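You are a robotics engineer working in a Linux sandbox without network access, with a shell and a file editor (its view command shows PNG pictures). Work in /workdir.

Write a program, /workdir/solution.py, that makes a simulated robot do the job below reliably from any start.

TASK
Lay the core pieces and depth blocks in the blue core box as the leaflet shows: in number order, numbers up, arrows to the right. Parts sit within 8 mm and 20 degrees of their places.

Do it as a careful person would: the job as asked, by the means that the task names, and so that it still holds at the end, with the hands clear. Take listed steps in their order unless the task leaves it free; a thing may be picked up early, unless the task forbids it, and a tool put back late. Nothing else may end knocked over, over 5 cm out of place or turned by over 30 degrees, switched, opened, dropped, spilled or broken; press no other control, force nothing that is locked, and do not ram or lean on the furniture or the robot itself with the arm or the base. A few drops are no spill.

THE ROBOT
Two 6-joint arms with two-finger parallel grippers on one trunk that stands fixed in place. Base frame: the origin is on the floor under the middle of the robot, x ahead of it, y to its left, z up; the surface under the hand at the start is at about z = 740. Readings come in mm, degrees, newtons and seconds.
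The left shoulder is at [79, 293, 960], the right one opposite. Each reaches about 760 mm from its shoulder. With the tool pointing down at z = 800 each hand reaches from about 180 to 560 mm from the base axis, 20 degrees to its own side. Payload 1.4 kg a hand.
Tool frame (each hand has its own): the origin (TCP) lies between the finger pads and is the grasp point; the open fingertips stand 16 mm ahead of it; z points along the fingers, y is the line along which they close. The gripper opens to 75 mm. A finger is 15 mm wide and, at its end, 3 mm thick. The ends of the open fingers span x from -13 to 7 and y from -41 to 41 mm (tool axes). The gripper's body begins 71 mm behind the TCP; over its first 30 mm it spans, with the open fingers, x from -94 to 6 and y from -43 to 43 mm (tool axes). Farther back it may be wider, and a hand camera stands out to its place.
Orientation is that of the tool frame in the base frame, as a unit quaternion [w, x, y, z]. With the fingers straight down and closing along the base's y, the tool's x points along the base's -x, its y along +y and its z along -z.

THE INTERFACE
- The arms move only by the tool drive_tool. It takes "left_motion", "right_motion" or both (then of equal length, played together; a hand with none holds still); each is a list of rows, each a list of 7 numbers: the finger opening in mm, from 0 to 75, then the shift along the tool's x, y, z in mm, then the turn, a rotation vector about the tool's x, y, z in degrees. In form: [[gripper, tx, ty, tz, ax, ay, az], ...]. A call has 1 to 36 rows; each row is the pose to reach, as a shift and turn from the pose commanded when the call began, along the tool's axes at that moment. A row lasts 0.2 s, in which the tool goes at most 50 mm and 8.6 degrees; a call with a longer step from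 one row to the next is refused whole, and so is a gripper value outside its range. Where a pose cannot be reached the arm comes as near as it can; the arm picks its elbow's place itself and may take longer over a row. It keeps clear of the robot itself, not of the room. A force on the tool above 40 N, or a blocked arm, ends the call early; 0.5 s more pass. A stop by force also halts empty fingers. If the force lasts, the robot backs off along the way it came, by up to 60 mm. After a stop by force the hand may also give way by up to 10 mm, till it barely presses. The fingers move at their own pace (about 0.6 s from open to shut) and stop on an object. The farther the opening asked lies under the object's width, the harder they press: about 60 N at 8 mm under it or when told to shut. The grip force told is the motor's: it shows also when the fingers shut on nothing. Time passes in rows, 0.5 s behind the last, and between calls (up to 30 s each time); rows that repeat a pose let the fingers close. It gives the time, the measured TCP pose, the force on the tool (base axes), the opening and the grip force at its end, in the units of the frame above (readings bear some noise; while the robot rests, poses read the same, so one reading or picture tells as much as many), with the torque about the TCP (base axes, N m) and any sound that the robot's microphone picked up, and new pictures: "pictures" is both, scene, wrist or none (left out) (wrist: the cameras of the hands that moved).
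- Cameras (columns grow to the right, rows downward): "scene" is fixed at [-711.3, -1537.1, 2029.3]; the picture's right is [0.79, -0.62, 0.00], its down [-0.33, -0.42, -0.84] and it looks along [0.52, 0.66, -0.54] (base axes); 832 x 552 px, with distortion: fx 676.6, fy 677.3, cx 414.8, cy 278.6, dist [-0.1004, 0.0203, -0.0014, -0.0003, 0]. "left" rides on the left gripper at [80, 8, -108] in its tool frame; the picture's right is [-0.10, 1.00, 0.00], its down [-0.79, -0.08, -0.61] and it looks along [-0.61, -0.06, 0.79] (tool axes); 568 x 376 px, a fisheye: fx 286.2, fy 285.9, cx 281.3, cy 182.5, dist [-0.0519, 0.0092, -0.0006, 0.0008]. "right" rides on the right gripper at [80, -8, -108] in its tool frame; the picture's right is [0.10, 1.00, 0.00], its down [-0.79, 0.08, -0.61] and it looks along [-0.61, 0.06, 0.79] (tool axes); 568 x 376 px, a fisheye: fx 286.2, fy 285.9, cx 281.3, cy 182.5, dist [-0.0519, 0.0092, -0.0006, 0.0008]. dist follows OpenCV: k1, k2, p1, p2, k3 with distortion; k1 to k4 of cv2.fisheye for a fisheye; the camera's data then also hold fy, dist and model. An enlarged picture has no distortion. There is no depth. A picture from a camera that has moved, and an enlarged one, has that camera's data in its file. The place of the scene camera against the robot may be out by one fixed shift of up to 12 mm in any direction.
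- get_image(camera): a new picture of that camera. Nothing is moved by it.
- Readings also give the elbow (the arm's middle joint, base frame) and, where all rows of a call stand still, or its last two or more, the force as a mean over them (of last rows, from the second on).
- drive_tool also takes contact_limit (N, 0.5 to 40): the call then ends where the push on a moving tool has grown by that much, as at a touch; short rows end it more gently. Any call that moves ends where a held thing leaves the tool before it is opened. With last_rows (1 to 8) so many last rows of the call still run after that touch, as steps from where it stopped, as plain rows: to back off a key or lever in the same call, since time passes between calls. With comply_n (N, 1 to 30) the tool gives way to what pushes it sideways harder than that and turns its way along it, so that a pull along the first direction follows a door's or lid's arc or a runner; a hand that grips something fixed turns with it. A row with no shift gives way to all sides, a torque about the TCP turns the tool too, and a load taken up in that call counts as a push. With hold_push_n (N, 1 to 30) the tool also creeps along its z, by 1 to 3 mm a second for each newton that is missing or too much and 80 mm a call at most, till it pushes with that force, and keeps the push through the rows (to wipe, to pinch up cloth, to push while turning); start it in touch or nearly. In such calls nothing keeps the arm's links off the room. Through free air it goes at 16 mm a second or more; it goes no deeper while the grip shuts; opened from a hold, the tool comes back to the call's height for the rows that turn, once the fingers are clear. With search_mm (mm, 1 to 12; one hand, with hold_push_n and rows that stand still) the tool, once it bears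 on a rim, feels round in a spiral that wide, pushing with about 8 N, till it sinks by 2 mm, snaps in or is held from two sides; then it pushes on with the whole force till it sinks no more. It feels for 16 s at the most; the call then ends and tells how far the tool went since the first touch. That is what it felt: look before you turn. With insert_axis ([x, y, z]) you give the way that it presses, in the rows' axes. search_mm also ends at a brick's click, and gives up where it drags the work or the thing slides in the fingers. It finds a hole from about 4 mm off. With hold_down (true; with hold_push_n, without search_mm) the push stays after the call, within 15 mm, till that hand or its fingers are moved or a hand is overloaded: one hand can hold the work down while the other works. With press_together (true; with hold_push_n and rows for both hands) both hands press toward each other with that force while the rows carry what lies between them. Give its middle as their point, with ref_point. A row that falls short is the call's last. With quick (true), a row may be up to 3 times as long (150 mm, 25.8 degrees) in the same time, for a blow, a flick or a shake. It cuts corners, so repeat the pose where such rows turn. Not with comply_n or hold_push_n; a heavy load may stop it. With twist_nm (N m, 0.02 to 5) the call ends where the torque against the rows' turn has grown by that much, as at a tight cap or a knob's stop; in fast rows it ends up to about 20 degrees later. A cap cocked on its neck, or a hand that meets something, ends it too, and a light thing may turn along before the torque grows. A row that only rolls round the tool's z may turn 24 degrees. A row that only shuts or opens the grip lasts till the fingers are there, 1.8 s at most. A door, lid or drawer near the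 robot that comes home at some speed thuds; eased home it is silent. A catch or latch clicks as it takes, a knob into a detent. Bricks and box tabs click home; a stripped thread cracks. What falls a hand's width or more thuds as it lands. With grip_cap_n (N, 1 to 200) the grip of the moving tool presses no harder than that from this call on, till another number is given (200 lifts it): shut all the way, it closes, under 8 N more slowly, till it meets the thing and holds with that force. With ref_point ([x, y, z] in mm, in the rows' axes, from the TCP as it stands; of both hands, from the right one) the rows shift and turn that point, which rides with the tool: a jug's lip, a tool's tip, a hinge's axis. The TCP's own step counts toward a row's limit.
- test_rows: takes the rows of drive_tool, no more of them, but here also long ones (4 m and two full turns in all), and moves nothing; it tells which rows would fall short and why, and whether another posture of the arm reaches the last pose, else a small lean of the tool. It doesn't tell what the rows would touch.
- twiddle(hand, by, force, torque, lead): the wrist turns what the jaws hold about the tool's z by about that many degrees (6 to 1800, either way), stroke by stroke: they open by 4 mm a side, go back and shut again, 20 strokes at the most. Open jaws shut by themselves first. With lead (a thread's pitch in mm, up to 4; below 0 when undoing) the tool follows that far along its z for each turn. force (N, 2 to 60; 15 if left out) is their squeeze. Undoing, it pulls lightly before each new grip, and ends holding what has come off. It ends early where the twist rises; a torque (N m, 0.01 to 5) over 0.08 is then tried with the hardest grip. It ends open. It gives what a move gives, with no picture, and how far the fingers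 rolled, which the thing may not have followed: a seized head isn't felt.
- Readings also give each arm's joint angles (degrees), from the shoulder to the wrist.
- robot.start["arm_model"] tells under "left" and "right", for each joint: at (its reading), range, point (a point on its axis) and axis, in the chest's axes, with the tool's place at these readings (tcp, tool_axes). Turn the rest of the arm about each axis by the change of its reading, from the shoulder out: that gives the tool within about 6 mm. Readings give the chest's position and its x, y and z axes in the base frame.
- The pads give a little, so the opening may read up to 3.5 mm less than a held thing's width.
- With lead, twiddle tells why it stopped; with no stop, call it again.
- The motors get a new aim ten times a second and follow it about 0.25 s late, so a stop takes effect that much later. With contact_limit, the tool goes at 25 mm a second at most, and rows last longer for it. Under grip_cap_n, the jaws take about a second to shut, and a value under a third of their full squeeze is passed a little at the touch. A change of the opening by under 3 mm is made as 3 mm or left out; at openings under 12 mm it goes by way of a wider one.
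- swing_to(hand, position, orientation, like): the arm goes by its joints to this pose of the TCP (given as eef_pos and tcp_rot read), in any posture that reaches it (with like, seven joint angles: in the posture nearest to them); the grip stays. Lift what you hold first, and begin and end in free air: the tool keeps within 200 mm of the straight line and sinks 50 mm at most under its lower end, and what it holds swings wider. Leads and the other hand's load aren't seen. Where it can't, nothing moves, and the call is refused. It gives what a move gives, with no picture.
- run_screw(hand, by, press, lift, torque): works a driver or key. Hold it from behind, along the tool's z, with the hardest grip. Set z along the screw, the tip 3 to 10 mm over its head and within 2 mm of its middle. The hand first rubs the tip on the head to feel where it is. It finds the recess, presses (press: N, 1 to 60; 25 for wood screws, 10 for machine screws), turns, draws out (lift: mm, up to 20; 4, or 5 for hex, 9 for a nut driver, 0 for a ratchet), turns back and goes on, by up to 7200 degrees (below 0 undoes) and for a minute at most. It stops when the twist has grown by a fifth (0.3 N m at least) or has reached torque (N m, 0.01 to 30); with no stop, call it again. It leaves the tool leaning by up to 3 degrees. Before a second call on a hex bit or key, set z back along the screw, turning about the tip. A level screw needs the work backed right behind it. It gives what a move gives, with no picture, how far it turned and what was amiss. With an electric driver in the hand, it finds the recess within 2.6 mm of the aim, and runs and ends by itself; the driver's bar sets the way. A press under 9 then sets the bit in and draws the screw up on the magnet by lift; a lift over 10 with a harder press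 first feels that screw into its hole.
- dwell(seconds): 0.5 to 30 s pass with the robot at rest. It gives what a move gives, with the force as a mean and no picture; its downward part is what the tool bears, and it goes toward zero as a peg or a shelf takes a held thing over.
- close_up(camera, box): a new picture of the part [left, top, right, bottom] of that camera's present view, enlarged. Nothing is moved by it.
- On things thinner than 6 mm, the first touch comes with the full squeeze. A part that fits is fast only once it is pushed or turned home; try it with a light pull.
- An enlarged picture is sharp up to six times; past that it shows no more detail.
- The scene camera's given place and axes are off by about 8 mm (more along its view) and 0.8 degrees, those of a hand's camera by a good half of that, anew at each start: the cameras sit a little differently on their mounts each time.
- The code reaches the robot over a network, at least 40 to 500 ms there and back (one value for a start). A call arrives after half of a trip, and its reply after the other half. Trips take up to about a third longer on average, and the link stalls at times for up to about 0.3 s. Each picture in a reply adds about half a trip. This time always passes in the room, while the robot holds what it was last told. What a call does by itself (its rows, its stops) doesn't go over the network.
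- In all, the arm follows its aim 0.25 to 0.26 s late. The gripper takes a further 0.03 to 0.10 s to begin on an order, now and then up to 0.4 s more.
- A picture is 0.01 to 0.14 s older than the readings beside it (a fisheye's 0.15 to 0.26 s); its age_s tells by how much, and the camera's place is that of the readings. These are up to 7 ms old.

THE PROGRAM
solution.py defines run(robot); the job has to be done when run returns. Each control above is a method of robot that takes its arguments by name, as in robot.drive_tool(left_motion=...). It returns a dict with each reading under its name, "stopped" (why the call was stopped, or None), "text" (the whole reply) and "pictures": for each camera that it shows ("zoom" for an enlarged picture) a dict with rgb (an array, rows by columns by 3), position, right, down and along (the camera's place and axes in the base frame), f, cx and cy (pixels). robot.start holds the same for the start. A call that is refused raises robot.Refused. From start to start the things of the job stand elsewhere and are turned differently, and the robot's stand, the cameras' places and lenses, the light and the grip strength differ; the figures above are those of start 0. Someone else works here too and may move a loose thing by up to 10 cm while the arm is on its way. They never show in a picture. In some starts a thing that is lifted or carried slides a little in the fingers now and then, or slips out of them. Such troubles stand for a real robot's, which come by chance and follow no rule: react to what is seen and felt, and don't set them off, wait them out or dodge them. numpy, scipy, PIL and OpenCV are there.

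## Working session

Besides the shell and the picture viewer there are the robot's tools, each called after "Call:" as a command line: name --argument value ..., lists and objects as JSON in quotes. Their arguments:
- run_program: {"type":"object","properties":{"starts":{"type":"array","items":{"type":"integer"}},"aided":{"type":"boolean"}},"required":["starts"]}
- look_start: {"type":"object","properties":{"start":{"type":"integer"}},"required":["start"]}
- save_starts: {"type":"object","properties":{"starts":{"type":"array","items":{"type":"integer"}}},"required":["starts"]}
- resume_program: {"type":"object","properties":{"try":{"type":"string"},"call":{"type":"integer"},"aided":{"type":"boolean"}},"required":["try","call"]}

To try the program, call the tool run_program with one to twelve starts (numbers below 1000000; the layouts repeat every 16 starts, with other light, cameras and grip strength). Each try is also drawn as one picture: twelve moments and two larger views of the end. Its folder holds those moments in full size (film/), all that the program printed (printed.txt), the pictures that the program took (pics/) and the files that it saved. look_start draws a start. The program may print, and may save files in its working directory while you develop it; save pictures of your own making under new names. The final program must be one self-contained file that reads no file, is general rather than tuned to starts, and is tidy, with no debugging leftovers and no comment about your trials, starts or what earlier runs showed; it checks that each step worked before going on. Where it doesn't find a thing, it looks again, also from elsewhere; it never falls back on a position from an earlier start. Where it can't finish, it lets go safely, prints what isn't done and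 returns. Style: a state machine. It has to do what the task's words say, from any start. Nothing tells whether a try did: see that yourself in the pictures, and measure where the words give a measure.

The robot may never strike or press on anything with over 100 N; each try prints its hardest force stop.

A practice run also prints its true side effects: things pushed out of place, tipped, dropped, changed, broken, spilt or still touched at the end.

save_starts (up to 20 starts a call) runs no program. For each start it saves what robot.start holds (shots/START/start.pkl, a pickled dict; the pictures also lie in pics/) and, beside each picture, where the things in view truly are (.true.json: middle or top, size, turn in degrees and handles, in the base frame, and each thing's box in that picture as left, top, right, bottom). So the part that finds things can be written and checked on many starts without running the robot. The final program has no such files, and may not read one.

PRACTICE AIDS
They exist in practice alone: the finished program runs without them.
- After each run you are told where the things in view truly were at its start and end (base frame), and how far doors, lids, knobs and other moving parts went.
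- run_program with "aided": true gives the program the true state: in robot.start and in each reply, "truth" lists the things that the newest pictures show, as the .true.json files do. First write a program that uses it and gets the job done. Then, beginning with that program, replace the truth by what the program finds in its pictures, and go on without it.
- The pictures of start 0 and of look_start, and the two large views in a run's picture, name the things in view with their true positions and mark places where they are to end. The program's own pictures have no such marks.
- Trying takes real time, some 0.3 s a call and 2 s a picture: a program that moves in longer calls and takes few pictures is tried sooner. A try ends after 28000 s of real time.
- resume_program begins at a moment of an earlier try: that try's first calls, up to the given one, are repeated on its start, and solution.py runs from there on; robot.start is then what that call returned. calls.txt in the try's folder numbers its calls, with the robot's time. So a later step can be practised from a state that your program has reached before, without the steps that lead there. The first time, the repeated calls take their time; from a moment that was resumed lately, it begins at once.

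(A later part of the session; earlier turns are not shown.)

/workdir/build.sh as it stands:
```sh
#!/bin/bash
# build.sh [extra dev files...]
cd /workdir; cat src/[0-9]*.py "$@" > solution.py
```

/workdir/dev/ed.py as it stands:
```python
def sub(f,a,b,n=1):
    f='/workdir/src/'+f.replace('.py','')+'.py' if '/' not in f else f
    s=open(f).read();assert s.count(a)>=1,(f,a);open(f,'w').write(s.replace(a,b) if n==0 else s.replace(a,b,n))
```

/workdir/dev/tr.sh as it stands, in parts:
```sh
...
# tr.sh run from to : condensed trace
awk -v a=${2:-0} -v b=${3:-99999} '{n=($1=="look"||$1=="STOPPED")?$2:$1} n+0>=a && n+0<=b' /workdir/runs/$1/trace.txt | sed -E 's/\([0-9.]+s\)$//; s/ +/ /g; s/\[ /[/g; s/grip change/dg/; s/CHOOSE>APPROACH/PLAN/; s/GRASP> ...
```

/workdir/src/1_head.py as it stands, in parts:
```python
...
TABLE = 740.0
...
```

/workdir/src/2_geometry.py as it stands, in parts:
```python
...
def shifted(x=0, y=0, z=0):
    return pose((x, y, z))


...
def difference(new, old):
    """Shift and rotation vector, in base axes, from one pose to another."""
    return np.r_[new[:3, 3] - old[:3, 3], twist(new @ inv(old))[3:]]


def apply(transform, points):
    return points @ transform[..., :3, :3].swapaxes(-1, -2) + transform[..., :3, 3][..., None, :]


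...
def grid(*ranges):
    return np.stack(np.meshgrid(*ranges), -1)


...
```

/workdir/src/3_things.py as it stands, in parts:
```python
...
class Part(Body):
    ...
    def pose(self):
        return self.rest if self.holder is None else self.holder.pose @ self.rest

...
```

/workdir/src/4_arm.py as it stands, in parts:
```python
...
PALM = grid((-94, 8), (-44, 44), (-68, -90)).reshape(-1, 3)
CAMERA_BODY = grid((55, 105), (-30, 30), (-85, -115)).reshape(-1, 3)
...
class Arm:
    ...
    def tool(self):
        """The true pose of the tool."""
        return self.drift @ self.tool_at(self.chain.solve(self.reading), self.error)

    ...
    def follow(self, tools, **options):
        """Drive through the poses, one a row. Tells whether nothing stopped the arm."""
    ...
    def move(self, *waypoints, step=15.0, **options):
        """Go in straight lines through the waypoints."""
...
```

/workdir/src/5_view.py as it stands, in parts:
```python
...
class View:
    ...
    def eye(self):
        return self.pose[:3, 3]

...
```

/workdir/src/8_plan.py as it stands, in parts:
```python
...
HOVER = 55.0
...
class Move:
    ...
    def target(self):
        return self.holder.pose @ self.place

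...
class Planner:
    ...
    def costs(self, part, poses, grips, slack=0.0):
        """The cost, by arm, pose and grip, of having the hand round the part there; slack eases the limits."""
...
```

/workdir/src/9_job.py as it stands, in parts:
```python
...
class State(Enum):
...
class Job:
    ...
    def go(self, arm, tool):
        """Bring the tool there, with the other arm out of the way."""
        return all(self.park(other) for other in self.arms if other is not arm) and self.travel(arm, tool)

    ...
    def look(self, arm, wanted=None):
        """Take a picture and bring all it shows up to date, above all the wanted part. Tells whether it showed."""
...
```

```bash
cd /workdir/dev; cat ed.py; cat > /tmp/e.py <<'E'
import sys;sys.path.insert(0,'/workdir/dev')
from ed import sub
sub('8_plan','TRUNK_FRONT = 168.0\n','')
sub('4_arm','''CAMERA_BODY = grid((55, 105), (-30, 30), (-85, -115)).reshape(-1, 3)
''','''CAMERA_BODY = grid((55, 105), (-30, 30), (-85, -115)).reshape(-1, 3)
TRUNK_FRONT = 168.0


def crowding(tools):
    """How far the hand, in these poses, reaches back into the room that the robot keeps free round its trunk."""
    return (TRUNK_FRONT - apply(tools, np.vstack([PALM, CAMERA_BODY]))[..., 0].min(-1)).clip(0)


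def steps(start, end, length):
    """The poses, that far apart at most, by which one pose is shifted to another."""
    shift = end[:3, 3] - start[:3, 3]
    return [pose(share * shift) @ start for share in np.linspace(0, 1, int(np.ceil(norm(shift) / length)) + 1)[1:]]
''')
sub('4_arm','''        """Rise to that height, cross over to the target, and come down on it."""
        here = self.tool
        start, end = (shifted(z=max(0.0, height - tool[2, 3])) @ tool for tool in (here, target))
''','''        """Rise to that height, cross over clear of the trunk, and come down on the target. Tells if it got there."""
        here = self.tool
        clear = shifted(x=max(0.0, crowding(here) - 10)) @ here
        start, end = (shifted(z=max(0.0, height - tool[2, 3])) @ tool for tool in (clear, target))
''')
sub('4_arm','''        rise = [shifted(z=z) @ here for z in np.arange(0, start[2, 3] - here[2, 3], 15)[1:]]
        fall = [shifted(z=-z) @ end for z in np.arange(0, end[2, 3] - target[2, 3], 12)[1:]]
        self.drift = np.eye(4)
        return self.follow(rise + [start] + list(crossing) + fall + [target, target])
''','''        allowed = np.interp(shares[:, 0], (0, 1), crowding(np.array([start, end])))
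        crossing[:, 0, 3] += (crowding(crossing) - allowed).clip(0)
        rows = steps(here, clear, 15) + steps(clear, start, 15) + list(crossing) + steps(end, target, 12)
        self.drift = np.eye(4)
        return self.follow(rows + [target]) and norm(difference(target, self.tool)[:3]) < 35
''')
sub('8_plan','''        costs[(margin < 3) | (lowest < TABLE + 75)] = np.inf''','''        costs[(margin < 3) | (lowest < TABLE + 75) | (crowding(tools) > 0)] = np.inf''')
sub('9_job','''        if not (self.go(arm, shifted(z=HOVER) @ expected @ move.grip) and self.look(arm, part)):
            return State.CHOOSE
''','''        if not self.go(arm, shifted(z=HOVER) @ expected @ move.grip):
            self.planner.failures[arm].append(expected @ move.grip)
            return State.CHOOSE
        if not self.look(arm, part):
            return State.CHOOSE
''')
E
python3 /tmp/e.py; cd ..; ./build.sh dev/hook.py; cat src/7_parts.py
```

```text
def sub(f,a,b,n=1):
    f='/workdir/src/'+f.replace('.py','')+'.py' if '/' not in f else f
    s=open(f).read();assert s.count(a)>=1,(f,a);open(f,'w').write(s.replace(a,b) if n==0 else s.replace(a,b,n))
# ----------------------------------------------------------------------- parts in view

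# How far a part may be from a guess, as shifts and turns in its own frame.
SEATED = np.array([8, 2, 0.6, 20, 0.6, 1.5])
SEATED_BLOCK = np.array([8, 2, 1, 12, 4, 6])
LYING = np.array([8, 8, 8, 20, 12, 12])
HELD = np.array([4, 1.5, 2.5, 10, 6, 1.5])
HALF_TURN = turned(z=180)
LEGIBLE = 0.76
THERE = 0.65
WELL_FITTED = 0.78
BLOCK_ATTITUDES = [turned(x=roll) for roll in (0, 45, -45, 90, -90, 180)] + [turned(y=90), turned(y=-90)]


def correlation(patch, shown, template):
    """The normed cross-correlation with the template at each shift, over the shown pixels only."""
    ones = np.ones_like(template)
    count, patch_sum, patch_squares, template_sum, template_squares, products = (
        cv2.matchTemplate(image, kernel, cv2.TM_CCORR)
        for image, kernel in ((shown, ones), (patch, ones), (patch ** 2, ones),
                              (shown, template), (shown, template ** 2), (patch, template)))
    count = count.clip(1)
    spreads = (patch_squares - patch_sum ** 2 / count) * (template_squares - template_sum ** 2 / count)
    return (products - patch_sum * template_sum / count) / np.sqrt(spreads.clip(1.0))


@dataclass
class Sighting:
    score: float
    part: Part
    pose: np.ndarray
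    holder: Holder = None
    read: bool = False


class Finder:
    """Finds and measures parts in one located view."""

    def __init__(self, view, holders, parts):
        self.view, self.holders, self.parts = view, holders, parts
        self.grey = view.image.mean(-1)

    def obstacles(self, part):
        return self.holders + [other for other in self.parts if other is not part and other.known]

    def exposure(self, part, where):
        """The share of the part that the view would show, and the share of that in its colour."""
        points = apply(where, part.surface)
        weights = dot(part.areas @ where[:3, :3].T, unit(self.view.eye - points))
        points, weights = points[weights > 0], weights[weights > 0]
        seen = weights * self.view.sees(points, self.obstacles(part))
        coloured = lookup(self.view.showing(part.material), self.view.project(points))
        return seen.sum() / weights.sum(), seen @ coloured / max(seen.sum(), 1)

    def read_mark(self, part, where, slide, roll):
        """Seek the mark near that pose; gives the likeness, or None if it is out of sight, and the pose."""
        height, width = part.template.shape
        sway = 4 if part.is_block else round(np.radians(roll) * RADIUS)
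        flat = grid(np.arange(width + 4 * slide) - width / 2 - 2 * slide + 0.5,
                    np.arange(height + 4 * sway) - height / 2 - 2 * sway + 0.5) / 2
        skin = part.skin(flat)
        outward = np.array([0, 0, 1.0]) if part.is_block else skin * (0, 1, 1) / RADIUS
        pixels = self.view.project(apply(where, skin))
        facing = dot(outward, unit(local(where, self.view.eye) - skin)) > 0.2
        shown = (facing & (lookup(self.view.free, pixels) > 0.99)).astype(np.float32)
        patch = lookup(self.grey, pixels)
        patch = (patch - blurred(patch * shown, 14) / (blurred(shown, 14) + 1e-6)) * shown
        template = part.template - blurred(part.template, 14)
        likeness = correlation(patch, shown, template)
        in_sight = cv2.matchTemplate(shown, abs(part.template) / abs(part.template).sum(), cv2.TM_CCORR)
        likeness[in_sight < 0.8] = 0
        row, column = np.unravel_index(likeness.argmax(), likeness.shape)
        along, across = column / 2 - slide, row / 2 - sway
        if likeness[row, column] > 0.6:
            change = shifted(along, across) if part.is_block else shifted(along) @ turned(-np.degrees(across / RADIUS))
            return likeness[row, column], where @ change
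        ink = apply(where, part.skin(grid((-10, 0, 10), (-6, 6)).reshape(-1, 2) * (0.5 if part.is_block else 1.0)))
        hidden = in_sight[2 * sway, 2 * slide] < 0.97 or not self.view.sees(ink, self.obstacles(part)).all()
        return None if hidden else likeness[row, column], where

    def fit(self, part, guess, spread, start=None, reaches=(5, 3, 2)):
        """The pose near the guess at which the part's edges meet those of the picture, and how well."""
        view, obstacles = self.view, self.obstacles(part)
        where = guess if start is None else start
        for reach in reaches:
            points, tangents = view.edges(part, where, obstacles, with_mark=True)
            pixels, normals, found = view.match_edges(points, tangents, reach)
            points, pixels, normals = local(where, points[found]), pixels[found], normals[found]
            for _ in range(3):
                misses, slopes = view.misfit(apply(where, points), pixels, normals)
                rows = twist_rows(points, slopes @ where[:3, :3], 0)
                weights = trust(misses, reach) / reach ** 2
                change = np.linalg.solve(rows.T @ (rows * weights[:, None]) + np.diag(spread ** -2.0),
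                                         rows.T @ (weights * misses) - twist(inv(guess) @ where) / spread ** 2)
                where = where @ pose(change[:3], change[3:])
        points, tangents = view.edges(part, where, obstacles)
        return where, view.agreement(points, tangents) * min(1, len(points) / 25)

    def nearest_seat(self, part, where, play=0.0):
        """The holder and the seated pose, up to play off the channel's middle, that would look like this pose."""
        for holder in self.holders:
            eye, inside = local(holder.pose, self.view.eye), inv(holder.pose) @ where
            along, across, _ = eye + (inside[:3, 3] - eye) * (eye[2] - holder.seat) / (eye[2] - inside[2, 3])
            channel = min(holder.channels, key=lambda y: abs(y - across))
            if (abs(channel - across) < 14 and abs(inside[2, 3] - holder.seat) < 14 and abs(inside[0, 0]) > 0.96
                    and abs(along) + part.length / 2 < holder.half_length + 5):
                seat = holder.seat_pose(np.clip(across, channel - play, channel + play), along)
                seat = seat @ turned(z=0 if inside[0, 0] > 0 else 180)
                return holder, seat @ turned(angle_about(seat[:3, 0], seat[:3, 2], where[:3, 2]))
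        return None, None

    def fit_seated(self, part, guess):
        """The best agreement, pose and holder for the part seated in the channel near the guess."""
        best = (0, guess, None)
        for play in (3, 0):
            holder, seat = self.nearest_seat(part, guess, play)
            if holder is not None and best[0] < WELL_FITTED:
                spread = SEATED_BLOCK if part.is_block else SEATED
                where, agreement = self.fit(part, seat, spread, self.read_mark(part, seat, 3, 15)[1])
                best = max(best, (agreement, where, holder), key=itemgetter(0))
        return best

    def judge(self, part, where, agreement, holder=None):
        """Weigh edges, colour and mark into a score; over THERE the part is there."""
        shown, coloured = self.exposure(part, where)
        likeness = self.read_mark(part, where, 2, 6)[0]
        score = min(agreement, 2 * shown + 0.1, coloured + 0.35)
        if likeness is not None:
            score = min(score + 0.12, (score + 2 * likeness) / 2.9) if likeness > LEGIBLE else 0
        return Sighting(score, part, where, holder, likeness is not None)

    def measure(self, part, guess, may_be_loose=True):
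        """The best sighting of a part that lies near the guess."""
        guess = self.read_mark(part, guess, 8, 30)[1]
        agreement, where, holder = self.fit_seated(part, guess)
        if may_be_loose and agreement < WELL_FITTED:
            loose, loose_agreement = self.fit(part, guess, LYING, reaches=(7, 5, 3, 2))
            agreement, where, holder = max((agreement, where, holder), self.fit_seated(part, loose), key=itemgetter(0))
            # Nothing floats: a part that is parallel to a channel and close over it lies in it.
            askew = holder is None or norm(np.cross(loose[:3, 0], holder.pose[:3, 0])) > 0.08
            if askew and loose_agreement > agreement + 0.12:
                agreement, where, holder = loose_agreement, loose, None
        return self.judge(part, where, agreement, holder)

    def measure_held(self, part, tool, guess):
        """The best sighting of the part between the fingers; it may have sunk, slid or, seldom, swung there."""
        best = Sighting(0, part, guess)
        for swing, slide, sink in product((0, 12, -12, 25, -25, 40, -40), (0, 14, 40), (0, 3, 6)):
            turn = tool @ shifted(z=PAD + sink) @ turned(y=swing) @ shifted(z=-PAD) @ inv(tool)
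            where, agreement = self.fit(part, self.read_mark(part, turn @ guess, slide, 25)[1], HELD)
            read = (self.read_mark(part, where, 2, 6)[0] or 0) > LEGIBLE
            score = min(agreement, self.exposure(part, where)[1] + 0.35) + (0.1 if read else -0.1) - abs(swing) / 500
            if score > best.score + 0.03:
                best = Sighting(score, part, where, read=read)
            if best.score > WELL_FITTED + 0.1:
                break
        return best

    def confirm(self, part):
        """Measure the part that the view was taken for; if it is not where it was, it is lost."""
        sighting = self.measure(part, part.pose)
        if sighting.score > THERE:
            self.accept(sighting)
            part.guessed = not sighting.read
        else:
            part.put(None)

    def track(self, part):
        """Bring another part up to date where the view shows it well. Tells whether it may still be there."""
        shown, coloured = self.exposure(part, part.pose)
        distance = norm(part.pose[:3, 3] - self.view.eye)
        if shown < 0.45:
            return True
        if coloured < 0.3 or distance > 320 or part.holder is None:
            return coloured >= 0.3
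        sighting = self.measure(part, part.pose, may_be_loose=False)
        if sighting.read and sighting.score > THERE:
            self.accept(sighting)
        return sighting.score > THERE or shown < 0.75 or distance > 260

    def accept(self, sighting):
        sighting.part.put(sighting.pose, sighting.holder)
        sighting.part.last_seen = sighting.pose[:3, 3]
        sighting.part.sighted_in = self.view
        sighting.part.guessed &= not sighting.read

    def cover(self, part, evidence, seed, attitude):
        """The place and heading near the seed at which the part best covers the evidence."""
        best = np.r_[seed, 0]
        for shift, turn, thinning in ((18, np.arange(-180, 180, 15), 3), (6, np.arange(-12, 13, 4), 1),
                                      (2, np.arange(-3, 4, 1.5), 1)):
            shifts = np.linspace(-shift, shift, 5)
            trials = best + grid(shifts, shifts, [0], turn).reshape(-1, 4)
            poses = pose(trials[:, :3], trials[:, 3:] * (0, 0, 1)) @ attitude
            points = apply(poses, part.surface[::thinning])
            areas = part.areas[::thinning] @ poses[:, :3, :3].swapaxes(1, 2)
            weights = dot(areas, unit(self.view.eye - points)).clip(0)
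            scores = dot(weights, lookup(evidence, self.view.project(points)))
            best = trials[scores.argmax()]
        return poses[scores.argmax()], scores.max() / weights[scores.argmax()].sum()

    def is_borne(self, part, where):
        """Whether the part would rest on something at that pose, and sink into nothing."""
        points = apply(where, part.surface)
        gaps = [body.distance(points).min() for body in self.obstacles(part)] + [points[:, 2].min() - TABLE]
        return abs(min(gaps)) < 6

    def stands_out(self, part, where, evidence):
        """Whether the part at that pose is near, in plain view and has other colours all round it."""
        shape = np.zeros_like(evidence)
        self.view.paint(shape, apply(where, part.corners), 1)
        ring = cv2.dilate(shape, np.ones((27, 27))) > cv2.dilate(shape, np.ones((9, 9)))
        return (norm(where[:3, 3] - self.view.eye) < 300 and self.exposure(part, where)[0] > 0.75
                and evidence[ring].mean() < -0.25)

    def identify(self, sought, evidence, seed, thorough):
        """The best sighting near the seed of a sought part, all of one material; if thorough, also by shape."""
        first = sought[0]
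        where, covered = self.cover(first, evidence, seed, np.eye(4))
        if covered < 0.1:
            return None
        seats = [self.nearest_seat(first, shifted(*where[:3, 3] - holder.pose[:3, 3]) @ holder.pose)[1]
                 for holder in self.holders]
        starts = [where] + [seat for seat in seats if seat is not None][:1]
        readings = [(*self.read_mark(part, start @ turn, 8 if part.is_block else 45, 70), part)
                    for part in sought for start in starts for turn in (np.eye(4), HALF_TURN)]
        likeness, guess, part = max(readings, key=lambda reading: reading[0] or 0)
        best = self.measure(part, guess) if (likeness or 0) > 0.68 else None
        if best is not None and best.read and best.score > THERE:
            return best
        missing = [part for part in sought if part.pose is None]
        if not (thorough and missing):
            return None
        if first.is_block:
            guesses = [self.cover(first, evidence, seed, attitude)[0] for attitude in BLOCK_ATTITUDES]
            guesses = [(first, shifted(*where[:3, 3]) @ turn @ shifted(*-where[:3, 3]) @ where)
                       for where in guesses for turn in (np.eye(4), HALF_TURN)]
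        else:
            guesses = [(part, self.cover(part, evidence, seed, np.eye(4))[0]) for part in missing]
            guesses = [(part, where @ turn @ turned(roll)) for part, where in guesses
                       for turn in (np.eye(4), HALF_TURN) for roll in range(0, 360, 30)]
        best = max((self.measure(part, guess) for part, guess in guesses), key=lambda sighting: sighting.score)
        sure = best.read or (best.score > 0.72 and self.stands_out(best.part, best.pose, evidence)
                             and self.is_borne(best.part, best.pose))
        return best if sure and best.score > THERE else None

    def adopt(self, sighting, sought):
        """Accept what a search has found; a guess gives way to a reading of the same spot, but not to a guess."""
        rivals = [part for part in sought if part is not sighting.part and part.pose is not None
                  and norm(part.pose[:3, 3] - sighting.pose[:3, 3]) < 35]
        if sighting.read or not rivals:
            for part in rivals:
                part.put(None)
            sighting.part.guessed = True
            self.accept(sighting)

    def search(self, thorough):
        """Look all over the view for the parts whose place is not known, or only guessed."""
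        view = self.view
        over_table = view.over_table(self.holders)
        for material in dict.fromkeys(part.material for part in self.parts if not part.known):
            tried = []
            while len(tried) < 8:
                sought = [part for part in self.parts if not part.known and part.material == material]
                unclaimed = over_table.copy()
                for part in self.parts:
                    if part.known and part.material == material:
                        view.paint(unclaimed, apply(part.pose, part.corners), 0)
                coloured = filled(view.showing(material) * view.free) * unclaimed
                density, places = view.from_above(coloured, TABLE + 32, 3.0)
                density = blurred(density, 4) - 0.8 * blurred(density, 14)
                density[norm(places - view.eye, axis=-1) > 0.7 * SIGHT] = 0
                for seed in tried:
                    density[norm(places - seed, axis=-1) < 35] = 0
                if not sought or density.max() < 0.35:
                    break
                tried.append(places[np.unravel_index(density.argmax(), density.shape)])
                evidence = blurred((2 * coloured - 1) * view.free, 2)
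                for height in (26, 60) if thorough else (26,):
                    share = (view.eye[2] - TABLE - height) / (view.eye[2] - tried[-1][2])
                    sighting = self.identify(sought, evidence, view.eye + (tried[-1] - view.eye) * share, thorough)
                    if sighting is not None:
                        self.adopt(sighting, sought)
                        break
```

```bash
cd /workdir; cat src/5_view.py; cat dev/rp.py
```

```text
# ---------------------------------------------------------------------------- pictures

WIDE = [84, 0, 484, 200]
FINGERTIPS = [150, 110, 420, 330]
SIGHT = 560.0


def blurred(image, sigma):
    return cv2.GaussianBlur(image.astype(np.float32), (0, 0), sigma)


def filled(mask):
    """The mask with its cracks and holes closed."""
    closed = cv2.morphologyEx(mask.astype(np.uint8), cv2.MORPH_CLOSE, np.ones((5, 5)))
    outlines = cv2.findContours(closed, cv2.RETR_EXTERNAL, cv2.CHAIN_APPROX_SIMPLE)[0]
    return cv2.drawContours(closed, outlines, -1, 1, cv2.FILLED).astype(np.float32)


def largest_hull(mask):
    """The convex hull of the mask's largest patch, as a mask."""
    outlines = cv2.findContours(mask.astype(np.uint8), cv2.RETR_EXTERNAL, cv2.CHAIN_APPROX_SIMPLE)[0]
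    if not outlines:
        return mask
    return cv2.fillConvexPoly(np.zeros_like(mask), cv2.convexHull(max(outlines, key=cv2.contourArea)), 1)


def lookup(image, pixels):
    """The image's values at these pixels; zero outside it."""
    flat = pixels.reshape(-1, 2).astype(np.float32).clip(-9, 9999)
    padded = np.pad(flat, ((0, 256 - len(flat) % 256), (0, 0))).reshape(-1, 256, 2)
    values = cv2.remap(image, padded, None, cv2.INTER_LINEAR)
    return values.reshape((-1,) + image.shape[2:])[:len(flat)].reshape(pixels.shape[:-1] + image.shape[2:])


def classify(rgb):
    """For each pixel the index of its colour in COLOURS, with the table as the reference."""
    values = blurred(rgb, 1.2)
    # The cameras flatten highlights, which would make bright colours look pale.
    highlights = ((values - 170) / 96).clip(0)
    logs = np.log(np.minimum(values, 170) - 96 * np.log(1 - highlights) + 8)
    shades = np.stack([logs[..., 0] - logs[..., 1], logs[..., 2] - logs[..., 1], logs.mean(-1)], -1)
    samples = shades[::4, ::4][shades[::4, ::4, 2] > 4.2]
    table = np.array([-0.15, -0.16, 4.95])
    for radius in (0.12, 0.08, 0.05, 0.05, 0.04):
        near = norm(samples[:, :2] - table[:2], axis=1) < radius
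        if near.sum() > 50:
            table = np.median(samples[near], 0)
    weights = np.array([1, 1, 0.11])
    colours = ((np.array(list(COLOURS.values())) + table) * weights).astype(np.float32)
    return ((shades * weights.astype(np.float32)) @ colours.T - dot(colours, colours) / 2).argmax(-1)


class View:
    """An enlarged, undistorted picture of a hand camera."""

    def __init__(self, arm, picture):
        self.arm, self.rgb = arm, picture["rgb"]
        self.focal, self.centre = picture["f"], np.array([picture["cx"], picture["cy"]])
        self.image = np.log(blurred(self.rgb, 0.7) + 25)
        self.labels = classify(self.rgb)
        reading = frame([picture[axis] for axis in ("right", "down", "along")], picture["position"])
        self.angles = arm.chain.solve(reading @ inv(arm.mount))
        self.pose = arm.camera_mount(arm.error)
        self.free = np.pad(np.ones(np.array(self.labels.shape) - 6, np.float32), 3)
        finger = FINGER + (0, arm.gap / 2, 0)
        doubt = 2 if arm.knows_fingers else 7
        for corners in (finger, finger * (1, -1, 1), PALM):
            grown = (corners[:, None] + doubt * np.vstack([np.eye(3), -np.eye(3)])).reshape(-1, 3)
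            self.paint(self.free, grown, 0)
        self.pose = arm.tool_at(self.angles, arm.error) @ self.pose

    @property
    def eye(self):
        return self.pose[:3, 3]

    def project(self, points):
        seen = local(self.pose, points)
        return self.focal * seen[..., :2] / np.maximum(seen[..., 2:], 1) + self.centre

    def paint(self, image, corners, value):
        hull = cv2.convexHull(self.project(corners).clip(-4000, 4000).round().astype(np.int32))
        cv2.fillConvexPoly(image, hull, value)

    def showing(self, *colours):
        return np.isin(self.labels, [list(COLOURS).index(colour) for colour in colours]).astype(np.float32)

    def sees(self, points, obstacles):
        """Which points are in the picture and hidden by neither the hand nor an obstacle."""
        seen = (lookup(self.free, self.project(points)) > 0.99) & (norm(points - self.eye, axis=1) < SIGHT)
        nearer = points + unit(self.eye - points)
        for body in obstacles:
            if seen.any():
                seen[seen] = ~body.hides(self.eye, nearer[seen], 1.0 if isinstance(body, Part) else -0.1)
        return seen

    def over_table(self, holders):
        """The part of the picture that the table and the holders take up."""
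        cloth = cv2.erode(self.showing("table"), np.ones((13, 13)))
        pixels = [np.argwhere(cloth)[:, ::-1]]
        for holder in holders:
            corners = apply(holder.pose, np.vstack([holder.corners, holder.corners + (0, 0, 40)]))
            pixels.append(self.project(corners[local(self.pose, corners)[:, 2] > 30]))
        region = np.zeros_like(self.free)
        cv2.fillConvexPoly(region, cv2.convexHull(np.vstack(pixels).round().astype(np.int32)), 1)
        return region

    def edges(self, body, where, obstacles, **options):
        """The edge points and directions that should show of the body at that pose."""
        points, tangents = body.edges(local(where, self.eye), **options)
        points, tangents = apply(where, points), tangents @ where[:3, :3].T
        seen = self.sees(points, obstacles)
        return points[seen], tangents[seen]

    def across(self, points, tangents):
        """Pixels of edge points, with unit vectors along and across the edge."""
        pixels = self.project(points)
        along = unit(self.project(points + tangents * 0.5) - pixels)
        return pixels, along, along[:, ::-1] * (1, -1)

    def match_edges(self, points, tangents, reach):
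        """For each edge point the pixel of the likeliest step in colour, the normal, and whether found."""
        pixels, along, normals = self.across(points, tangents)
        offsets = np.arange(-reach - 1, reach + 1.1, 0.5)
        lines = pixels[:, None] + offsets[:, None] * normals[:, None]
        profile = sum(lookup(self.image, lines + side * along[:, None]) for side in (-1.5, 0, 1.5)) / 3
        step = norm(profile[:, 2:] - profile[:, :-2], axis=2)
        before, middle, after, offsets = step[:, :-2], step[:, 1:-1], step[:, 2:], offsets[2:-2]
        peaks = (middle >= before) & (middle > after) & (middle > 0.025)
        merit = peaks * (np.minimum(middle, 0.12) + 0.1 * middle) * np.exp(-(offsets / reach) ** 2)
        best = np.arange(len(points)), merit.argmax(1)
        curve = np.minimum(before[best] - 2 * middle[best] + after[best], -1e-6)
        offset = offsets[best[1]] + (0.25 * (before[best] - after[best]) / curve).clip(-0.5, 0.5)
        return pixels + offset[:, None] * normals, normals, peaks.any(1)

    def match_outline(self, points, tangents, region, reach):
        """Like match_edges, for an outline that has the region on the side opposite its normals."""
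        pixels, _, normals = self.across(points, tangents)
        band = 8
        offsets = np.arange(-reach - band, reach + band + 1.0)
        lines = pixels[:, None] + offsets[:, None] * normals[:, None]
        inside = np.cumsum(lookup(region, lines), 1)
        hidden = np.cumsum(lookup(self.free, lines) < 0.99, 1)
        step = (2 * inside[:, band:-band] - inside[:, :-2 * band] - inside[:, 2 * band:]) / band
        step[hidden[:, 2 * band:] > hidden[:, :-2 * band]] = 0
        offsets = offsets[band:-band]
        best = (step * np.exp(-0.5 * (offsets / reach) ** 2)).argmax(1)
        return pixels + (offsets[best, None] + 0.5) * normals, normals, step[np.arange(len(points)), best] > 0.5

    def misfit(self, points, pixels, normals):
        """How far the pixels lie from the points' images along the normals, and the gradient of that."""
        seen = local(self.pose, points)
        slope = np.c_[normals, -dot(normals, seen[:, :2]) / seen[:, 2]] * self.focal / seen[:, 2:]
        return dot(pixels - self.project(points), normals), slope @ self.pose[:3, :3].T

    def agreement(self, points, tangents):
        """The share of the edge points at which the picture has an edge."""
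        pixels, normals, found = self.match_edges(points, tangents, 3)
        misses = self.misfit(points, pixels, normals)[0]
        return (found * np.exp(-0.5 * (misses / 1.1) ** 2)).sum() / max(len(points), 1)

    def from_above(self, image, height, step):
        """The image as a map of a level plane, and the places of its cells."""
        places = grid(np.arange(60.0, 800, step), np.arange(-760.0, 760, step), [height])[:, :, 0]
        near = norm(places - self.eye, axis=-1) < 1.3 * SIGHT
        return lookup(image * self.free, self.project(places)) * near, places

    def fingertips(self):
        """The pixels of both fingertips, left to right, as seen against the blue box."""
        blue = cv2.resize(self.rgb[..., 2].astype(np.float32), None, fx=4, fy=4, interpolation=cv2.INTER_CUBIC)
        mount = self.arm.camera_mount(self.arm.error)
        tips = []
        for tip in self.arm.fingertips():
            column, row = (self.project(local(mount, tip) @ self.pose[:3, :3].T + self.eye) * 4).astype(int)
            left, top = column - 200, row - 200
            window = blue[top:top + 480, left:left + 400]
            level = (np.percentile(window[-60:], 10) + np.percentile(window[:60], 30)) / 2
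            _, regions, stats, _ = cv2.connectedComponentsWithStats((window < level).astype(np.uint8))
            if len(stats) < 2:
                return None
            rows, columns = np.nonzero(regions == 1 + stats[1:, cv2.CC_STAT_AREA].argmax())
            point = columns[rows < rows.min() + 16]
            if rows.min() == 0 or np.ptp(point) > 70:
                return None
            tips.append(((left + point.mean() + 0.5) / 4 - 0.5, (top + rows.min()) / 4 - 0.5))
        return np.array(tips)


def twist_rows(points, gradients, pivot):
    """How misfits change with a shift of the points and a turn of them about the pivot."""
    return np.c_[gradients, np.radians(np.cross(points - pivot, gradients))]


def trust(misses, reach):
    return 1 / (1 + (misses / max(0.5, reach / 3)) ** 2) ** 2


from dv import *
class R: pass
def restore(run,call):
    """Job as it was before the look whose picture is that call."""
    L=load(run) if isinstance(run,str) else run[0]; N=pickle.load(open(f'/workdir/runs/{run}/notes.pkl','rb')) if isinstance(run,str) else run[1]
    n=[n for n in N if n[0]<=call][-1]
    r=R();r.start=L[0][2];job=Job(r);s=job.site
    s.state,s.covariance=n[2].copy(),n[3].copy();s.placed=[s.holders[i] for i in n[4]]
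    for a in job.arms:
        a.reply=[x[2] for x in L[:call] if 'left_eef_pos' in x[2]][-1];a.error=s.state[s.slots[a]];a.knows_fingers=s.covariance[s.slots[a][12],s.slots[a][12]]<4
        a.picture=lambda box:L[call][2]['pictures']['zoom']
    for h in s.placed:
        x,y,w=s.state[s.slots[h]];h.pose=pose((x,y,TABLE),(0,0,w))
    for p,(rest,h) in zip(job.parts,n[5]): p.rest=rest;p.holder=None if h is None else s.holders[h]
    arm=job.arms[n[1]=='right']
    for i,p in enumerate(job.parts): p.guessed=n[8][i] if len(n)>8 else (p.pose is not None and lean_of(p.pose)>80)
    if n[6] is not None:
        job.holding=True;job.part=job.parts[n[6][0]];job.move=Move(0,arm,n[6][1],42,None,None,True)
    w=n[7]
    if isinstance(w,tuple): w=n[6][0] if n[6] is not None else None
    return job,arm,None if w is None else job.parts[w]
def both(run): return load(run),pickle.load(open(f'/workdir/runs/{run}/notes.pkl','rb'))
if __name__=='__main__':
    run=both(sys.argv[1]);ims=[]
    for c in map(int,sys.argv[2:]):
        job,arm,w=restore(run,c);before={p:desc(p) for p in job.parts};t=time.time();v=job.take_view(arm);job.take_view=lambda a:v;ok=job.look(arm,w)
        print(c,'FAIL' if not job.located else ok,'doubt',[p.mark for p in job.doubted],'%.1fs'%(time.time()-t),'; '.join(desc(p) for p in job.parts if p.sighted_in is not None or (p.pose is None and before[p]!=desc(p))))
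        ims.append(draw(v,job.site.found+job.parts,2 if len(sys.argv)<5 else 1.25,str(c)))
    mont(ims,1 if len(sys.argv)<5 else 2)
```

```bash
cd /workdir; cat dev/drop.py dev/pB.py; grep -n -E "12\.[47]|slipped" runs/019_start39/trace.txt | sed -E 's/\([0-9.]+s\)$//; s/ +/ /g; s/\[ /[/g' | cut -c1-190 | head -120
```

```text
def HACK(job, lift=LIFT_P, mid=MID_P):
    rng = np.random.default_rng(int(abs(job.robot.start['left_eef_pos'][0]) * 10) + SEED); count = dict.fromkeys(job.parts, 0); armed = [False]
    grasp = job.grasp
    def grasp2():
        nxt = grasp(); armed[0] = nxt is State.CARRY; return nxt
    job.grasp = grasp2
    for arm in job.arms:
        def wrap(arm, follow):
            def f(tools, **o):
                if armed[0] and job.holding and arm is job.move.arm:
                    armed[0] = False; u = rng.random()
                    if count[job.part] < 1 and u < lift + mid and len(tools) > 12:
                        count[job.part] += 1
                        k = rng.integers(3, 7) if u < lift else rng.integers(7, len(tools) - 4)
                        R = arm.chain.forward(arm.chain.eased(arm.angles_for(np.array(tools[:k + 2])))); o0 = arm.chain.forward(arm.chain.solve(arm.reading))
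                        rows = [[0.0 if i < k - 1 else job.move.width + 8] + twist(inv(o0) @ r).tolist() for i, r in enumerate(R)][:36]
                        arm.reply = arm.robot.drive_tool(**{arm.side + '_motion': rows})
                        print('%d HACKDROP row %d/%d at %s' % (len(job.robot.log) - 1, k, len(tools), arm.tool[:3, 3].round()))
                        arm.set_fingers(job.move.width + 8); arm.set_fingers(0)
                        return False
                return follow(tools, **o)
            return f
        arm.follow = wrap(arm, arm.follow)
LIFT_P, MID_P, SEED = 0.0, 0.45, 0
MAX_CALLS = 1300
1: look 10 left [0.65, 0.77] [0.9 -0.5 -1.2] 2.4s BOX MOVED [-1.1 1.5 0. 0. 0. 1.5] 12.0:[402.7 270.2 765. ] y-90 r-4 p-0; 4:[336.2 386.2 764.9] y-90 r2 p-0; 6:[472. 270.2 765. ] y-90 r1 p0;
3: look 22 right [0.68] [0.1 0.2 -0.1] 2.1s 1:[469. -284. 765.] y-90 r0 p-0; 3:[333.1 -400.6 765. ] y-90 r1 p-0; 5:[536.9 -400.1 765.1] y90 r-0 p0; 12.4:[401.1 -338.3 766. ] y-180 r-1 p-0 LO
42:The core piece 3 slipped out of the hand.
66:The core piece 4 slipped out of the hand.
88:The core piece 5 slipped out of the hand.
115:The core piece 6 slipped out of the hand.
129: look 247 left [0.79, 0.78] [0.2 0.5 -0.4] 0.9s 6:[472.1 253.2 764.9] y-90 r-23 p0; 7:[403.2 386.3 765.1] y-89 r1 p0; 9:[336.1 269.5 765.2] y90 r-1 p0; 12.7:[470.8 386.8 764.8] y-90 r1 p
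145:273 t=788 CHOOSE>APPROACH 12.4:[401.1 -338.3 766. ] y-180 r-1 p-0 LOOSE | right cost 2.0 HOME -> [478. 11. 769.] r0 tool z [23. 1.] -> [-1. 23.] 
149:The depth block 12.4 slipped out of the hand.
153: look 289 right [0.88, 0.89] [1. 0.8 -0.8] 1.0s 12.4:[392.2 -287.1 766.9] y148 r-35 p-86 LOOSE GUESS
155:289 t=835 CHOOSE>APPROACH 12.4:[392.2 -287.1 766.9] y148 r-35 p-86 LOOSE GUESS | right cost 11.0 relay -> [401. -281. 765.] r0 tool z [37. 4.] -> [-0. 42.] 
156: look 291 right [0.84, 0.83] [0.2 0.5 0. ] 0.3s 12.4:[394.8 -287. 769.5] y175 r-7 p-81 LOOSE
163:307 t=874 RELEASE>CHOOSE 12.4:[400.1 -279.8 765.3] y90 r-0 p0 off [1. 0.6 0.3 -0.3 -0.2 -0.1] 
164:307 t=874 CHOOSE>APPROACH 12.4:[400.1 -279.8 765.3] y90 r-0 p0 | right cost 1.9 HOME -> [478. 11. 769.] r0 tool z [0. -16.] -> [-0. 16.] 
171:322 t=911 RELEASE>CHOOSE 12.4:[477.7 10.1 769.6] y-88 r1 p0 off [-2.2 -0.5 0.3 0.7 -0. 0.4] 
212:397 t=1110 CHOOSE>APPROACH 12.7:[470.6 385.5 764.7] y-89 r1 p1 | left cost 0.0 HOME -> [410. 18. 769.] r0 tool z [1. 0.] -> [-0. 1.] 
216:The depth block 12.7 slipped out of the hand.
222: look 422 left [0.79, 0.89] [0. 1. -0.4] 1.4s 12.7:[441.3 129.6 798.6] y-89 r-43 p-1 LOOSE
224:422 t=1201 CHOOSE>APPROACH 12.7:[441.3 129.6 798.6] y-89 r-43 p-1 LOOSE | left cost 6.6 relay -> [472. 245. 765.] r0 tool z [-0. 1.] -> [39. 1.] 
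225: look 424 left [0.85, 0.87] [0.2 0.4 0.4] 1.4s DOUBT 5; NOT SEEN; 12.7:?
227: look 426 left [0.79, 0.91] [-0.5 -0.7 -0.5] 4.1s 5:[473.6 123.2 768.9] y-89 r-61 p0 GUESS; 12.7:[440.8 128.6 797.9] y-89 r-43 p0 LOOSE
247:449 t=1307 CHOOSE>APPROACH 12.7:[440.8 128.6 797.9] y-89 r-43 p0 LOOSE | left cost 6.6 relay -> [472. 245. 765.] r0 tool z [0. -0.] -> [39. 1.] 
248: look 453 left [0.84, 0.87] [0.2 0.3 0.3] 1.6s DOUBT 5; NOT SEEN; 12.7:?
253: look 459 left [0.82, 0.81] [-0.1 0.6 0.2] 1.5s DOUBT 5; 12.7:[438.4 129. 797. ] y90 r-96 p-1 LOOSE GUESS
255:459 t=1348 CHOOSE>APPROACH 12.7:[438.4 129. 797. ] y90 r-96 p-1 LOOSE GUESS | left cost 12.4 relay -> [336. 264. 765.] r-30 tool z [37. -1.] -> [-25. -0.] 
256: look 461 left [0.67, 0.81] [0.1 -0. 0.3] 4.5s 12.7:[434.5 129.7 798.8] y-89 r-45 p2 LOOSE GUESS
258:461 t=1360 CHOOSE>APPROACH 12.7:[434.5 129.7 798.8] y-89 r-45 p2 LOOSE GUESS | left cost 6.9 relay -> [404. 244. 765.] r0 tool z [0. -2.] -> [40. 1.] 
265:476 t=1403 RELEASE>CHOOSE 12.7:[405.2 244.5 764.8] y-88 r1 p0 off [-0. 1.4 -0.2 0.9 -0.1 0.8] 
268:479 t=1414 CHOOSE>APPROACH 12.7:[405.2 244.4 764.8] y-88 r1 p0 | left cost 0.0 HOME -> [410. 19. 769.] r0 tool z [1. 0.] -> [-0. 0.] 
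275:492 t=1448 RELEASE>CHOOSE 12.7:[408.7 19.7 769.4] y-89 r-3 p0 off [-4.1 -1.2 0.1 -2.6 -0.3 -0.4] 
280:The core piece 11 slipped out of the hand.
294:521 t=1538 RELEASE>CHOOSE 11:[412.4 -38.6 769.4] y-88 r-0 p-0 off [-2.6 1.4 0.1 -0.4 0.1 0.2] 
299:The core piece 12 slipped out of the hand.
301: look 537 right [0.89, 0.93] [-0.1 -0.7 0.3] 7.4s DOUBT 6; DOUBT 12.7; DOUBT 12.4; NOT SEEN
302: look 539 right [0.82] [-0.5 -0.8 -0. ] 1.6s DOUBT 6; DOUBT 12.7; DOUBT 12.4; 12:[444.5 19.4 798.5] y-90 r69 p2 LOOSE
330:The depth block 12.9 slipped out of the hand.
369: look 653 left [0.94, 0.78] [0. 0.8 -0.1] 1.8s 12.4:[481.2 9.3 769.2] y-88 r-47 p-1
371: look 655 left [0.91, 0.91] [-0.4 0.2 0.2] 1.8s DOUBT 12.4; 12.7:[405.2 17.6 770.2] y-89 r-43 p-1
397:Not in place: depth block 12.4, depth block 12.7
406:12.4:[504.8 -13.6 769.1] y-93 r-47 p0 [-0.6 3.6 -0.2 -47.4 -0.1 -0.7]
411:12.7:[430. -0.1 769.8] y-92 r-42 p-1 [-2. -3.7 0.5 -41.9 0.7 0.7]
```

```bash
cd /workdir; sed -n '296,415p' runs/019_start39/trace.txt | sed -E 's/\([0-9.]+s\)$//; s/ +/ /g; s/\[ /[/g; s/ t=[0-9]+//' | cut -c1-185
```

```text
 look 526 left [0.84, 0.82] [-0.5 0.2 0.1] 0.3s 
528 GRASP>CARRY gap 41.3 grip change [-0.3 -0. 0.9 -0.1 0. 0. ] F [3.4, 0.8, 2.3] 
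529 HACKDROP row 20/30 at [436. -32. 860.]
The core piece 12 slipped out of the hand.
532 CARRY>CHOOSE 
 look 537 right [0.89, 0.93] [-0.1 -0.7 0.3] 7.4s DOUBT 6; DOUBT 12.7; DOUBT 12.4; NOT SEEN
 look 539 right [0.82] [-0.5 -0.8 -0. ] 1.6s DOUBT 6; DOUBT 12.7; DOUBT 12.4; 12:[444.5 19.4 798.5] y-90 r69 p2 LOOSE
539 SEARCH>CHOOSE 
539 CHOOSE>APPROACH 12:[444.5 19.4 798.5] y-90 r69 p2 LOOSE | right cost 18.1 relay -> [473. -268. 766.] r33 tool z [4. 8.] -> [30. -9.] 
 look 541 right [0.95] [-0.4 -0.2 -0.2] 1.1s 
546 GRASP>CARRY gap 41.3 grip change [-0.1 -0. 1.1 0.1 -0.2 -0. ] F [-2.2, -2.1, -0.2] 
 look 549 right [0.8, 0.83] [-1. 1.6 -0.2] 1.9s 
549 CARRY>LOWER gap 41.3 grip change [0.1 -0.3 -3.5 -0.4 -0.2 -0.3] berth [0. 0.] 
551 LOWER>RELEASE miss [0.6 -0.2 0.9 0.1 -0.1 -0.1] F [0.0, 0.8, -0.3] 
 look 554 right [0.8, 0.8] [-0.4 0.4 -0.6] 0.4s 12:[471.5 -269.7 764.9] y90 r45 p-0 GUESS
554 RELEASE>CHOOSE 12:[471.5 -269.7 764.9] y90 r45 p-0 GUESS off [-1.1 0.4 -2.2 11.3 0.1 -0.2] 
554 CHOOSE>APPROACH 12:[471.5 -269.7 764.9] y90 r45 p-0 GUESS | right cost 6.1 relay -> [476. -270. 766.] r0 tool z [-8. -0.] -> [34. 0.] 
 look 556 right [0.8, 0.88] [0.3 1. -0.2] 0.2s 
559 GRASP>SHIFT gap 41.7 grip change [0.2 0. -0.4 0. 0.1 -0. ] F [0.1, 0.3, 3.6] 
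562 SHIFT>RELEASE miss [0. 0.7 -0.3 0.1 0. -0.1] F [-3.0, 0.2, 3.9] 
 look 565 right [0.79, 0.8] [-1.4 0.3 -0.4] 0.4s 12:[469.1 -270.7 765.1] y90 r2 p0
565 RELEASE>CHOOSE 12:[469.1 -270.7 765.1] y90 r2 p0 off [-0.8 7. -1.3 2.2 -0.2 -0. ] 
565 CHOOSE>APPROACH 12:[469.1 -270.7 765.1] y90 r2 p0 | right cost 0.1 HOME -> [413. -110. 769.] r0 tool z [0. -0.] -> [-2. -0.] 
 look 567 right [0.8, 0.86] [-1.4 -0.9 0.1] 0.4s 
570 GRASP>CARRY gap 41.3 grip change [-0.2 0. 0.5 -0.3 0.1 -0. ] F [3.2, 0.0, -0.2] 
 look 573 right [0.92, 0.83] [-0.8 -0.1 0.3] 0.3s 
573 CARRY>LOWER gap 41.3 grip change [0.6 0.1 0.3 0.9 -0. -0.3] berth [5.7 5.7] 
576 LOWER>RELEASE miss [0.2 0.5 -0. 0.2 0.1 -0.2] F [2.1, 1.5, -0.3] 
 look 579 right [0.93, 0.85] [-0.9 0.1 -0.2] 0.3s 
579 RELEASE>CHOOSE 12:[410.8 -111.7 769.4] y-89 r-0 p-0 off [-1.8 -0.8 0.1 -0.1 0.1 -0.2] 
579 CHOOSE>APPROACH 12.9:[400.5 -399.8 765.2] y-90 r-0 p0 | right cost 0.0 HOME -> [413. -153. 769.] r0 tool z [-0. 0.] -> [-0. 0.] 
 look 582 right [0.83] [-0.8 0.5 0.2] 0.2s 
585 GRASP>CARRY gap 41.0 grip change [0.2 0. 0. 0. 0.1 0. ] F [2.1, -1.3, 0.1] 
586 HACKDROP row 14/21 at [411. -178. 859.]
The depth block 12.9 slipped out of the hand.
589 CARRY>CHOOSE 
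 look 592 right [0.93, 0.86] [-0.4 -0.5 0.3] 1.8s NOT SEEN
 look 594 right [0.82, 0.91] [-1.2 0.2 0.1] 1.8s NOT SEEN
 look 596 right [0.88, 0.83] [0.7 -0.7 -0.1] 1.8s NOT SEEN
 look 598 right [0.82, 0.9] [-1. 0.5 -0.3] 1.4s NOT SEEN
 look 600 right [0.89, 0.87] [0.2 0.6 -0.2] 0.9s 12.9:[395.6 -248.7 764.8] y-165 r-157 p-86 LOOSE GUESS
600 SEARCH>CHOOSE 
 look 602 right [0.93, 0.91] [-0.4 -1. 0.4] 1.1s 12.9:[398. -248.6 768. ] y-170 r15 p-87 LOOSE GUESS
602 SEARCH>CHOOSE 
602 CHOOSE>APPROACH 12.9:[398. -248.6 768. ] y-170 r15 p-87 LOOSE GUESS | right cost 9.2 relay -> [401. -260. 765.] r0 tool z [42. -4.] -> [0. -37.] 
 look 605 right [0.91, 0.81] [-0.3 0.6 0.4] 0.3s 12.9:[396.5 -247.9 770.8] y-167 r17 p-85 LOOSE
608 GRASP>CARRY gap 41.0 grip change [-1. -0. 0.7 0.1 -0.2 0. ] F [-1.1, 0.3, 1.5] 
 look 611 right [0.88] [0.6 -0.3 -0.5] 0.2s 
611 CARRY>LOWER gap 41.0 grip change [0.4 0.2 -2.8 1.3 -3.4 0.9] berth [0. 0.] 
 STOPPED 612 stopped in row 6 (right hand): the force on the tool changed by as much as was asked; the commanded pose now lies on the row's line, as far along as the tool got
612 LOWER>CARRY 
 look 614 right [0.9] [0.4 0.4 -0.2] 0.2s 
614 CARRY>LOWER gap 41.0 grip change [-0.1 -0.3 0.2 0.2 -0.2 0. ] berth [0. 0.] 
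 STOPPED 615 stopped in row 6 (right hand): the force on the tool changed by as much as was asked; the commanded pose now lies on the row's line, as far along as the tool got
615 LOWER>DIVERT 
615 DIVERT>CARRY 12.9:[400.7 -259.5 819.8] y-90 r0 p0 LOOSE | right cost 4.9 relay -> [401. -322. 765.] r0 tool z [2. -34.] -> [2. -34.] 
 look 617 right [0.9] [0.6 0.4 -0.4] 0.2s 
617 CARRY>LOWER gap 41.0 grip change [0.1 -0. -0. 0.8 0.1 0.4] berth [0. 0.] 
622 LOWER>RELEASE miss [1.2 0.7 1.6 -0. -0.6 0.2] F [1.8, 1.3, 3.5] 
 look 625 right [0.9] [0.2 0.1 -0.4] 0.2s 12.9:[400.6 -332.2 765.2] y-94 r-1 p2
625 RELEASE>CHOOSE 12.9:[400.6 -332.2 765.2] y-94 r-1 p2 off [10.1 -0.4 0.2 -0.6 -1.9 -3.9] 
625 CHOOSE>APPROACH 12.9:[400.6 -332.2 765.2] y-94 r-1 p2 | right cost 0.0 HOME -> [413. -153. 769.] r0 tool z [-1. 0.] -> [-0. 2.] 
 look 628 right [0.83] [-0.7 0.2 0.1] 0.1s 
630 GRASP>CARRY gap 41.0 grip change [0.2 0. 0.3 -0.1 0. 0. ] F [-1.3, 0.5, 0.4] 
 look 632 right [0.91, 0.79] [-0.4 -0.7 0.4] 0.4s 
632 CARRY>LOWER gap 41.0 grip change [-3.1 0.2 1.2 0.8 3.3 0.2] berth [5. -2.8] 
636 LOWER>RELEASE miss [0. 0.2 0.3 -0. 0.1 -0.4] F [0.6, -0.3, 1.8] 
 look 639 right [0.91, 0.81] [-0.7 0.1 0.2] 0.4s 
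639 RELEASE>CHOOSE 12.9:[411.6 -152.9 769.7] y-89 r-1 p1 off [-1.6 -1.3 0.4 -1.2 -0.9 -0.2] 
 look 642 left [0.79, 0.93] [-0.1 0.9 -0.1] 0.5s 6:[478.3 51.8 769.1] y-88 r0 p0
 look 644 left [0.94, 0.8] [-0.2 0.7 0. ] 0.5s 
 look 649 right [0.85, 0.96] [-0.4 -1.1 -0.3] 0.4s 
649 INSPECT>CHOOSE 
 look 653 left [0.94, 0.78] [0. 0.8 -0.1] 1.8s 12.4:[481.2 9.3 769.2] y-88 r-47 p-1
653 SEARCH>CHOOSE 
 look 655 left [0.91, 0.91] [-0.4 0.2 0.2] 1.8s DOUBT 12.4; 12.7:[405.2 17.6 770.2] y-89 r-43 p-1
655 SEARCH>CHOOSE 
 look 657 left [0.93, 0.78] [0.1 -0.7 0.8] 0.5s 
657 SEARCH>CHOOSE 
 look 659 left [0.94, 0.78] [-0.5 -0.1 -0.5] 0.6s 
659 SEARCH>CHOOSE 
 look 661 left [0.93, 0.78] [-0.5 0.3 -0.3] 0.5s 
661 SEARCH>CHOOSE 
 look 663 left [0.93, 0.78] [0.1 0.5 -0.3] 0.5s 
663 SEARCH>CHOOSE 
 look 665 left [0.93, 0.78] [0. 0.5 -0.3] 0.5s 
665 SEARCH>CHOOSE 
 look 667 left [0.93, 0.79] [-0.3 -0.1 -0.1] 0.6s 
667 SEARCH>CHOOSE 
 look 669 left [0.93, 0.78] [-0.4 -0.3 -0.3] 0.5s 
669 SEARCH>CHOOSE 
 look 671 left [0.93, 0.78] [0.2 0.8 -0.3] 0.6s 
671 SEARCH>CHOOSE 
 look 673 left [0.93, 0.79] [-0. 0.6 -0.4] 0.5s 
673 SEARCH>CHOOSE 
 look 675 left [0.93, 0.78] [0. 0.4 -0.5] 0.5s 
675 SEARCH>CHOOSE 
 look 677 left [0.93, 0.78] [-0.1 0.2 -0.5] 0.5s 
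677 SEARCH>CHOOSE 
The tray was not found.
702 SURVEY>FINISH 
Not in place: depth block 12.4, depth block 12.7
703 FINISH>DONE 
12.0:[574.7 130.8 769.3] y-92 r1 p-1 [-1.7 -0.5 0. 1. 0.6 0.6]
1:[575.2 87.2 769.3] y-92 r-1 p0 [-3.3 1.8 0. -1. -0. 0.8]
2:[570.5 8.7 769.4] y-94 r-1 p-0 [-1.6 0.3 0.1 -0.7 0.1 -1.5]
3:[566.1 -72.7 769.4] y-92 r-0 p-0 [-1.4 -0.8 0.1 -0.5 0. 0. ]
4:[563.2 -149.3 769.3] y-92 r-1 p0 [-1.3 -0.5 0. -1. -0. 0. ]
5:[504.3 100. 769.3] y-93 r1 p0 [2.2 -1.6 0. 1.4 -0. -0.4]
6:[504.7 29.6 769.4] y-92 r0 p-0 [-0.4 1.7 0.1 0.3 0. 0.6]
12.4:[504.8 -13.6 769.1] y-93 r-47 p0 [-0.6 3.6 -0.2 -47.4 -0.1 -0.7]
7:[499.5 -72.5 769.4] y-92 r1 p0 [-1.8 0.7 0.1 1.3 -0.1 0.3]
8:[495. -153.2 769.4] y-92 r-1 p0 [-1.4 -0.5 0.1 -0.6 -0. -0.1]
9:[435.2 108.8 769.4] y-92 r1 p-0 [1.6 -3. 0.1 1.1 0.1 -0. ]
10:[437.4 43.4 769.3] y-93 r-0 p0 [-1.5 1.9 0. -0.2 -0. -0.3]
12.7:[430. -0.1 769.8] y-92 r-42 p-1 [-2. -3.7 0.5 -41.9 0.7 0.7]
11:[433. -55.8 769.5] y-92 r2 p0 [-3.2 1.6 0.2 2. -0.1 0.4]
12:[427.7 -128.6 769.4] y-92 r0 p-0 [-2.3 -0.7 0.1 0.2 0. 0.1]
12.9:[426. -170.1 769.5] y-92 r-0 p1 [-2. -0.7 0.2 -0.1 -0.6 0.7]
[(array([497.3, -21.4]), (-92.3)), (array([436.8, 326.3]), (-89.2)), (array([435.2, -342.8]), (-90.1))]
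```

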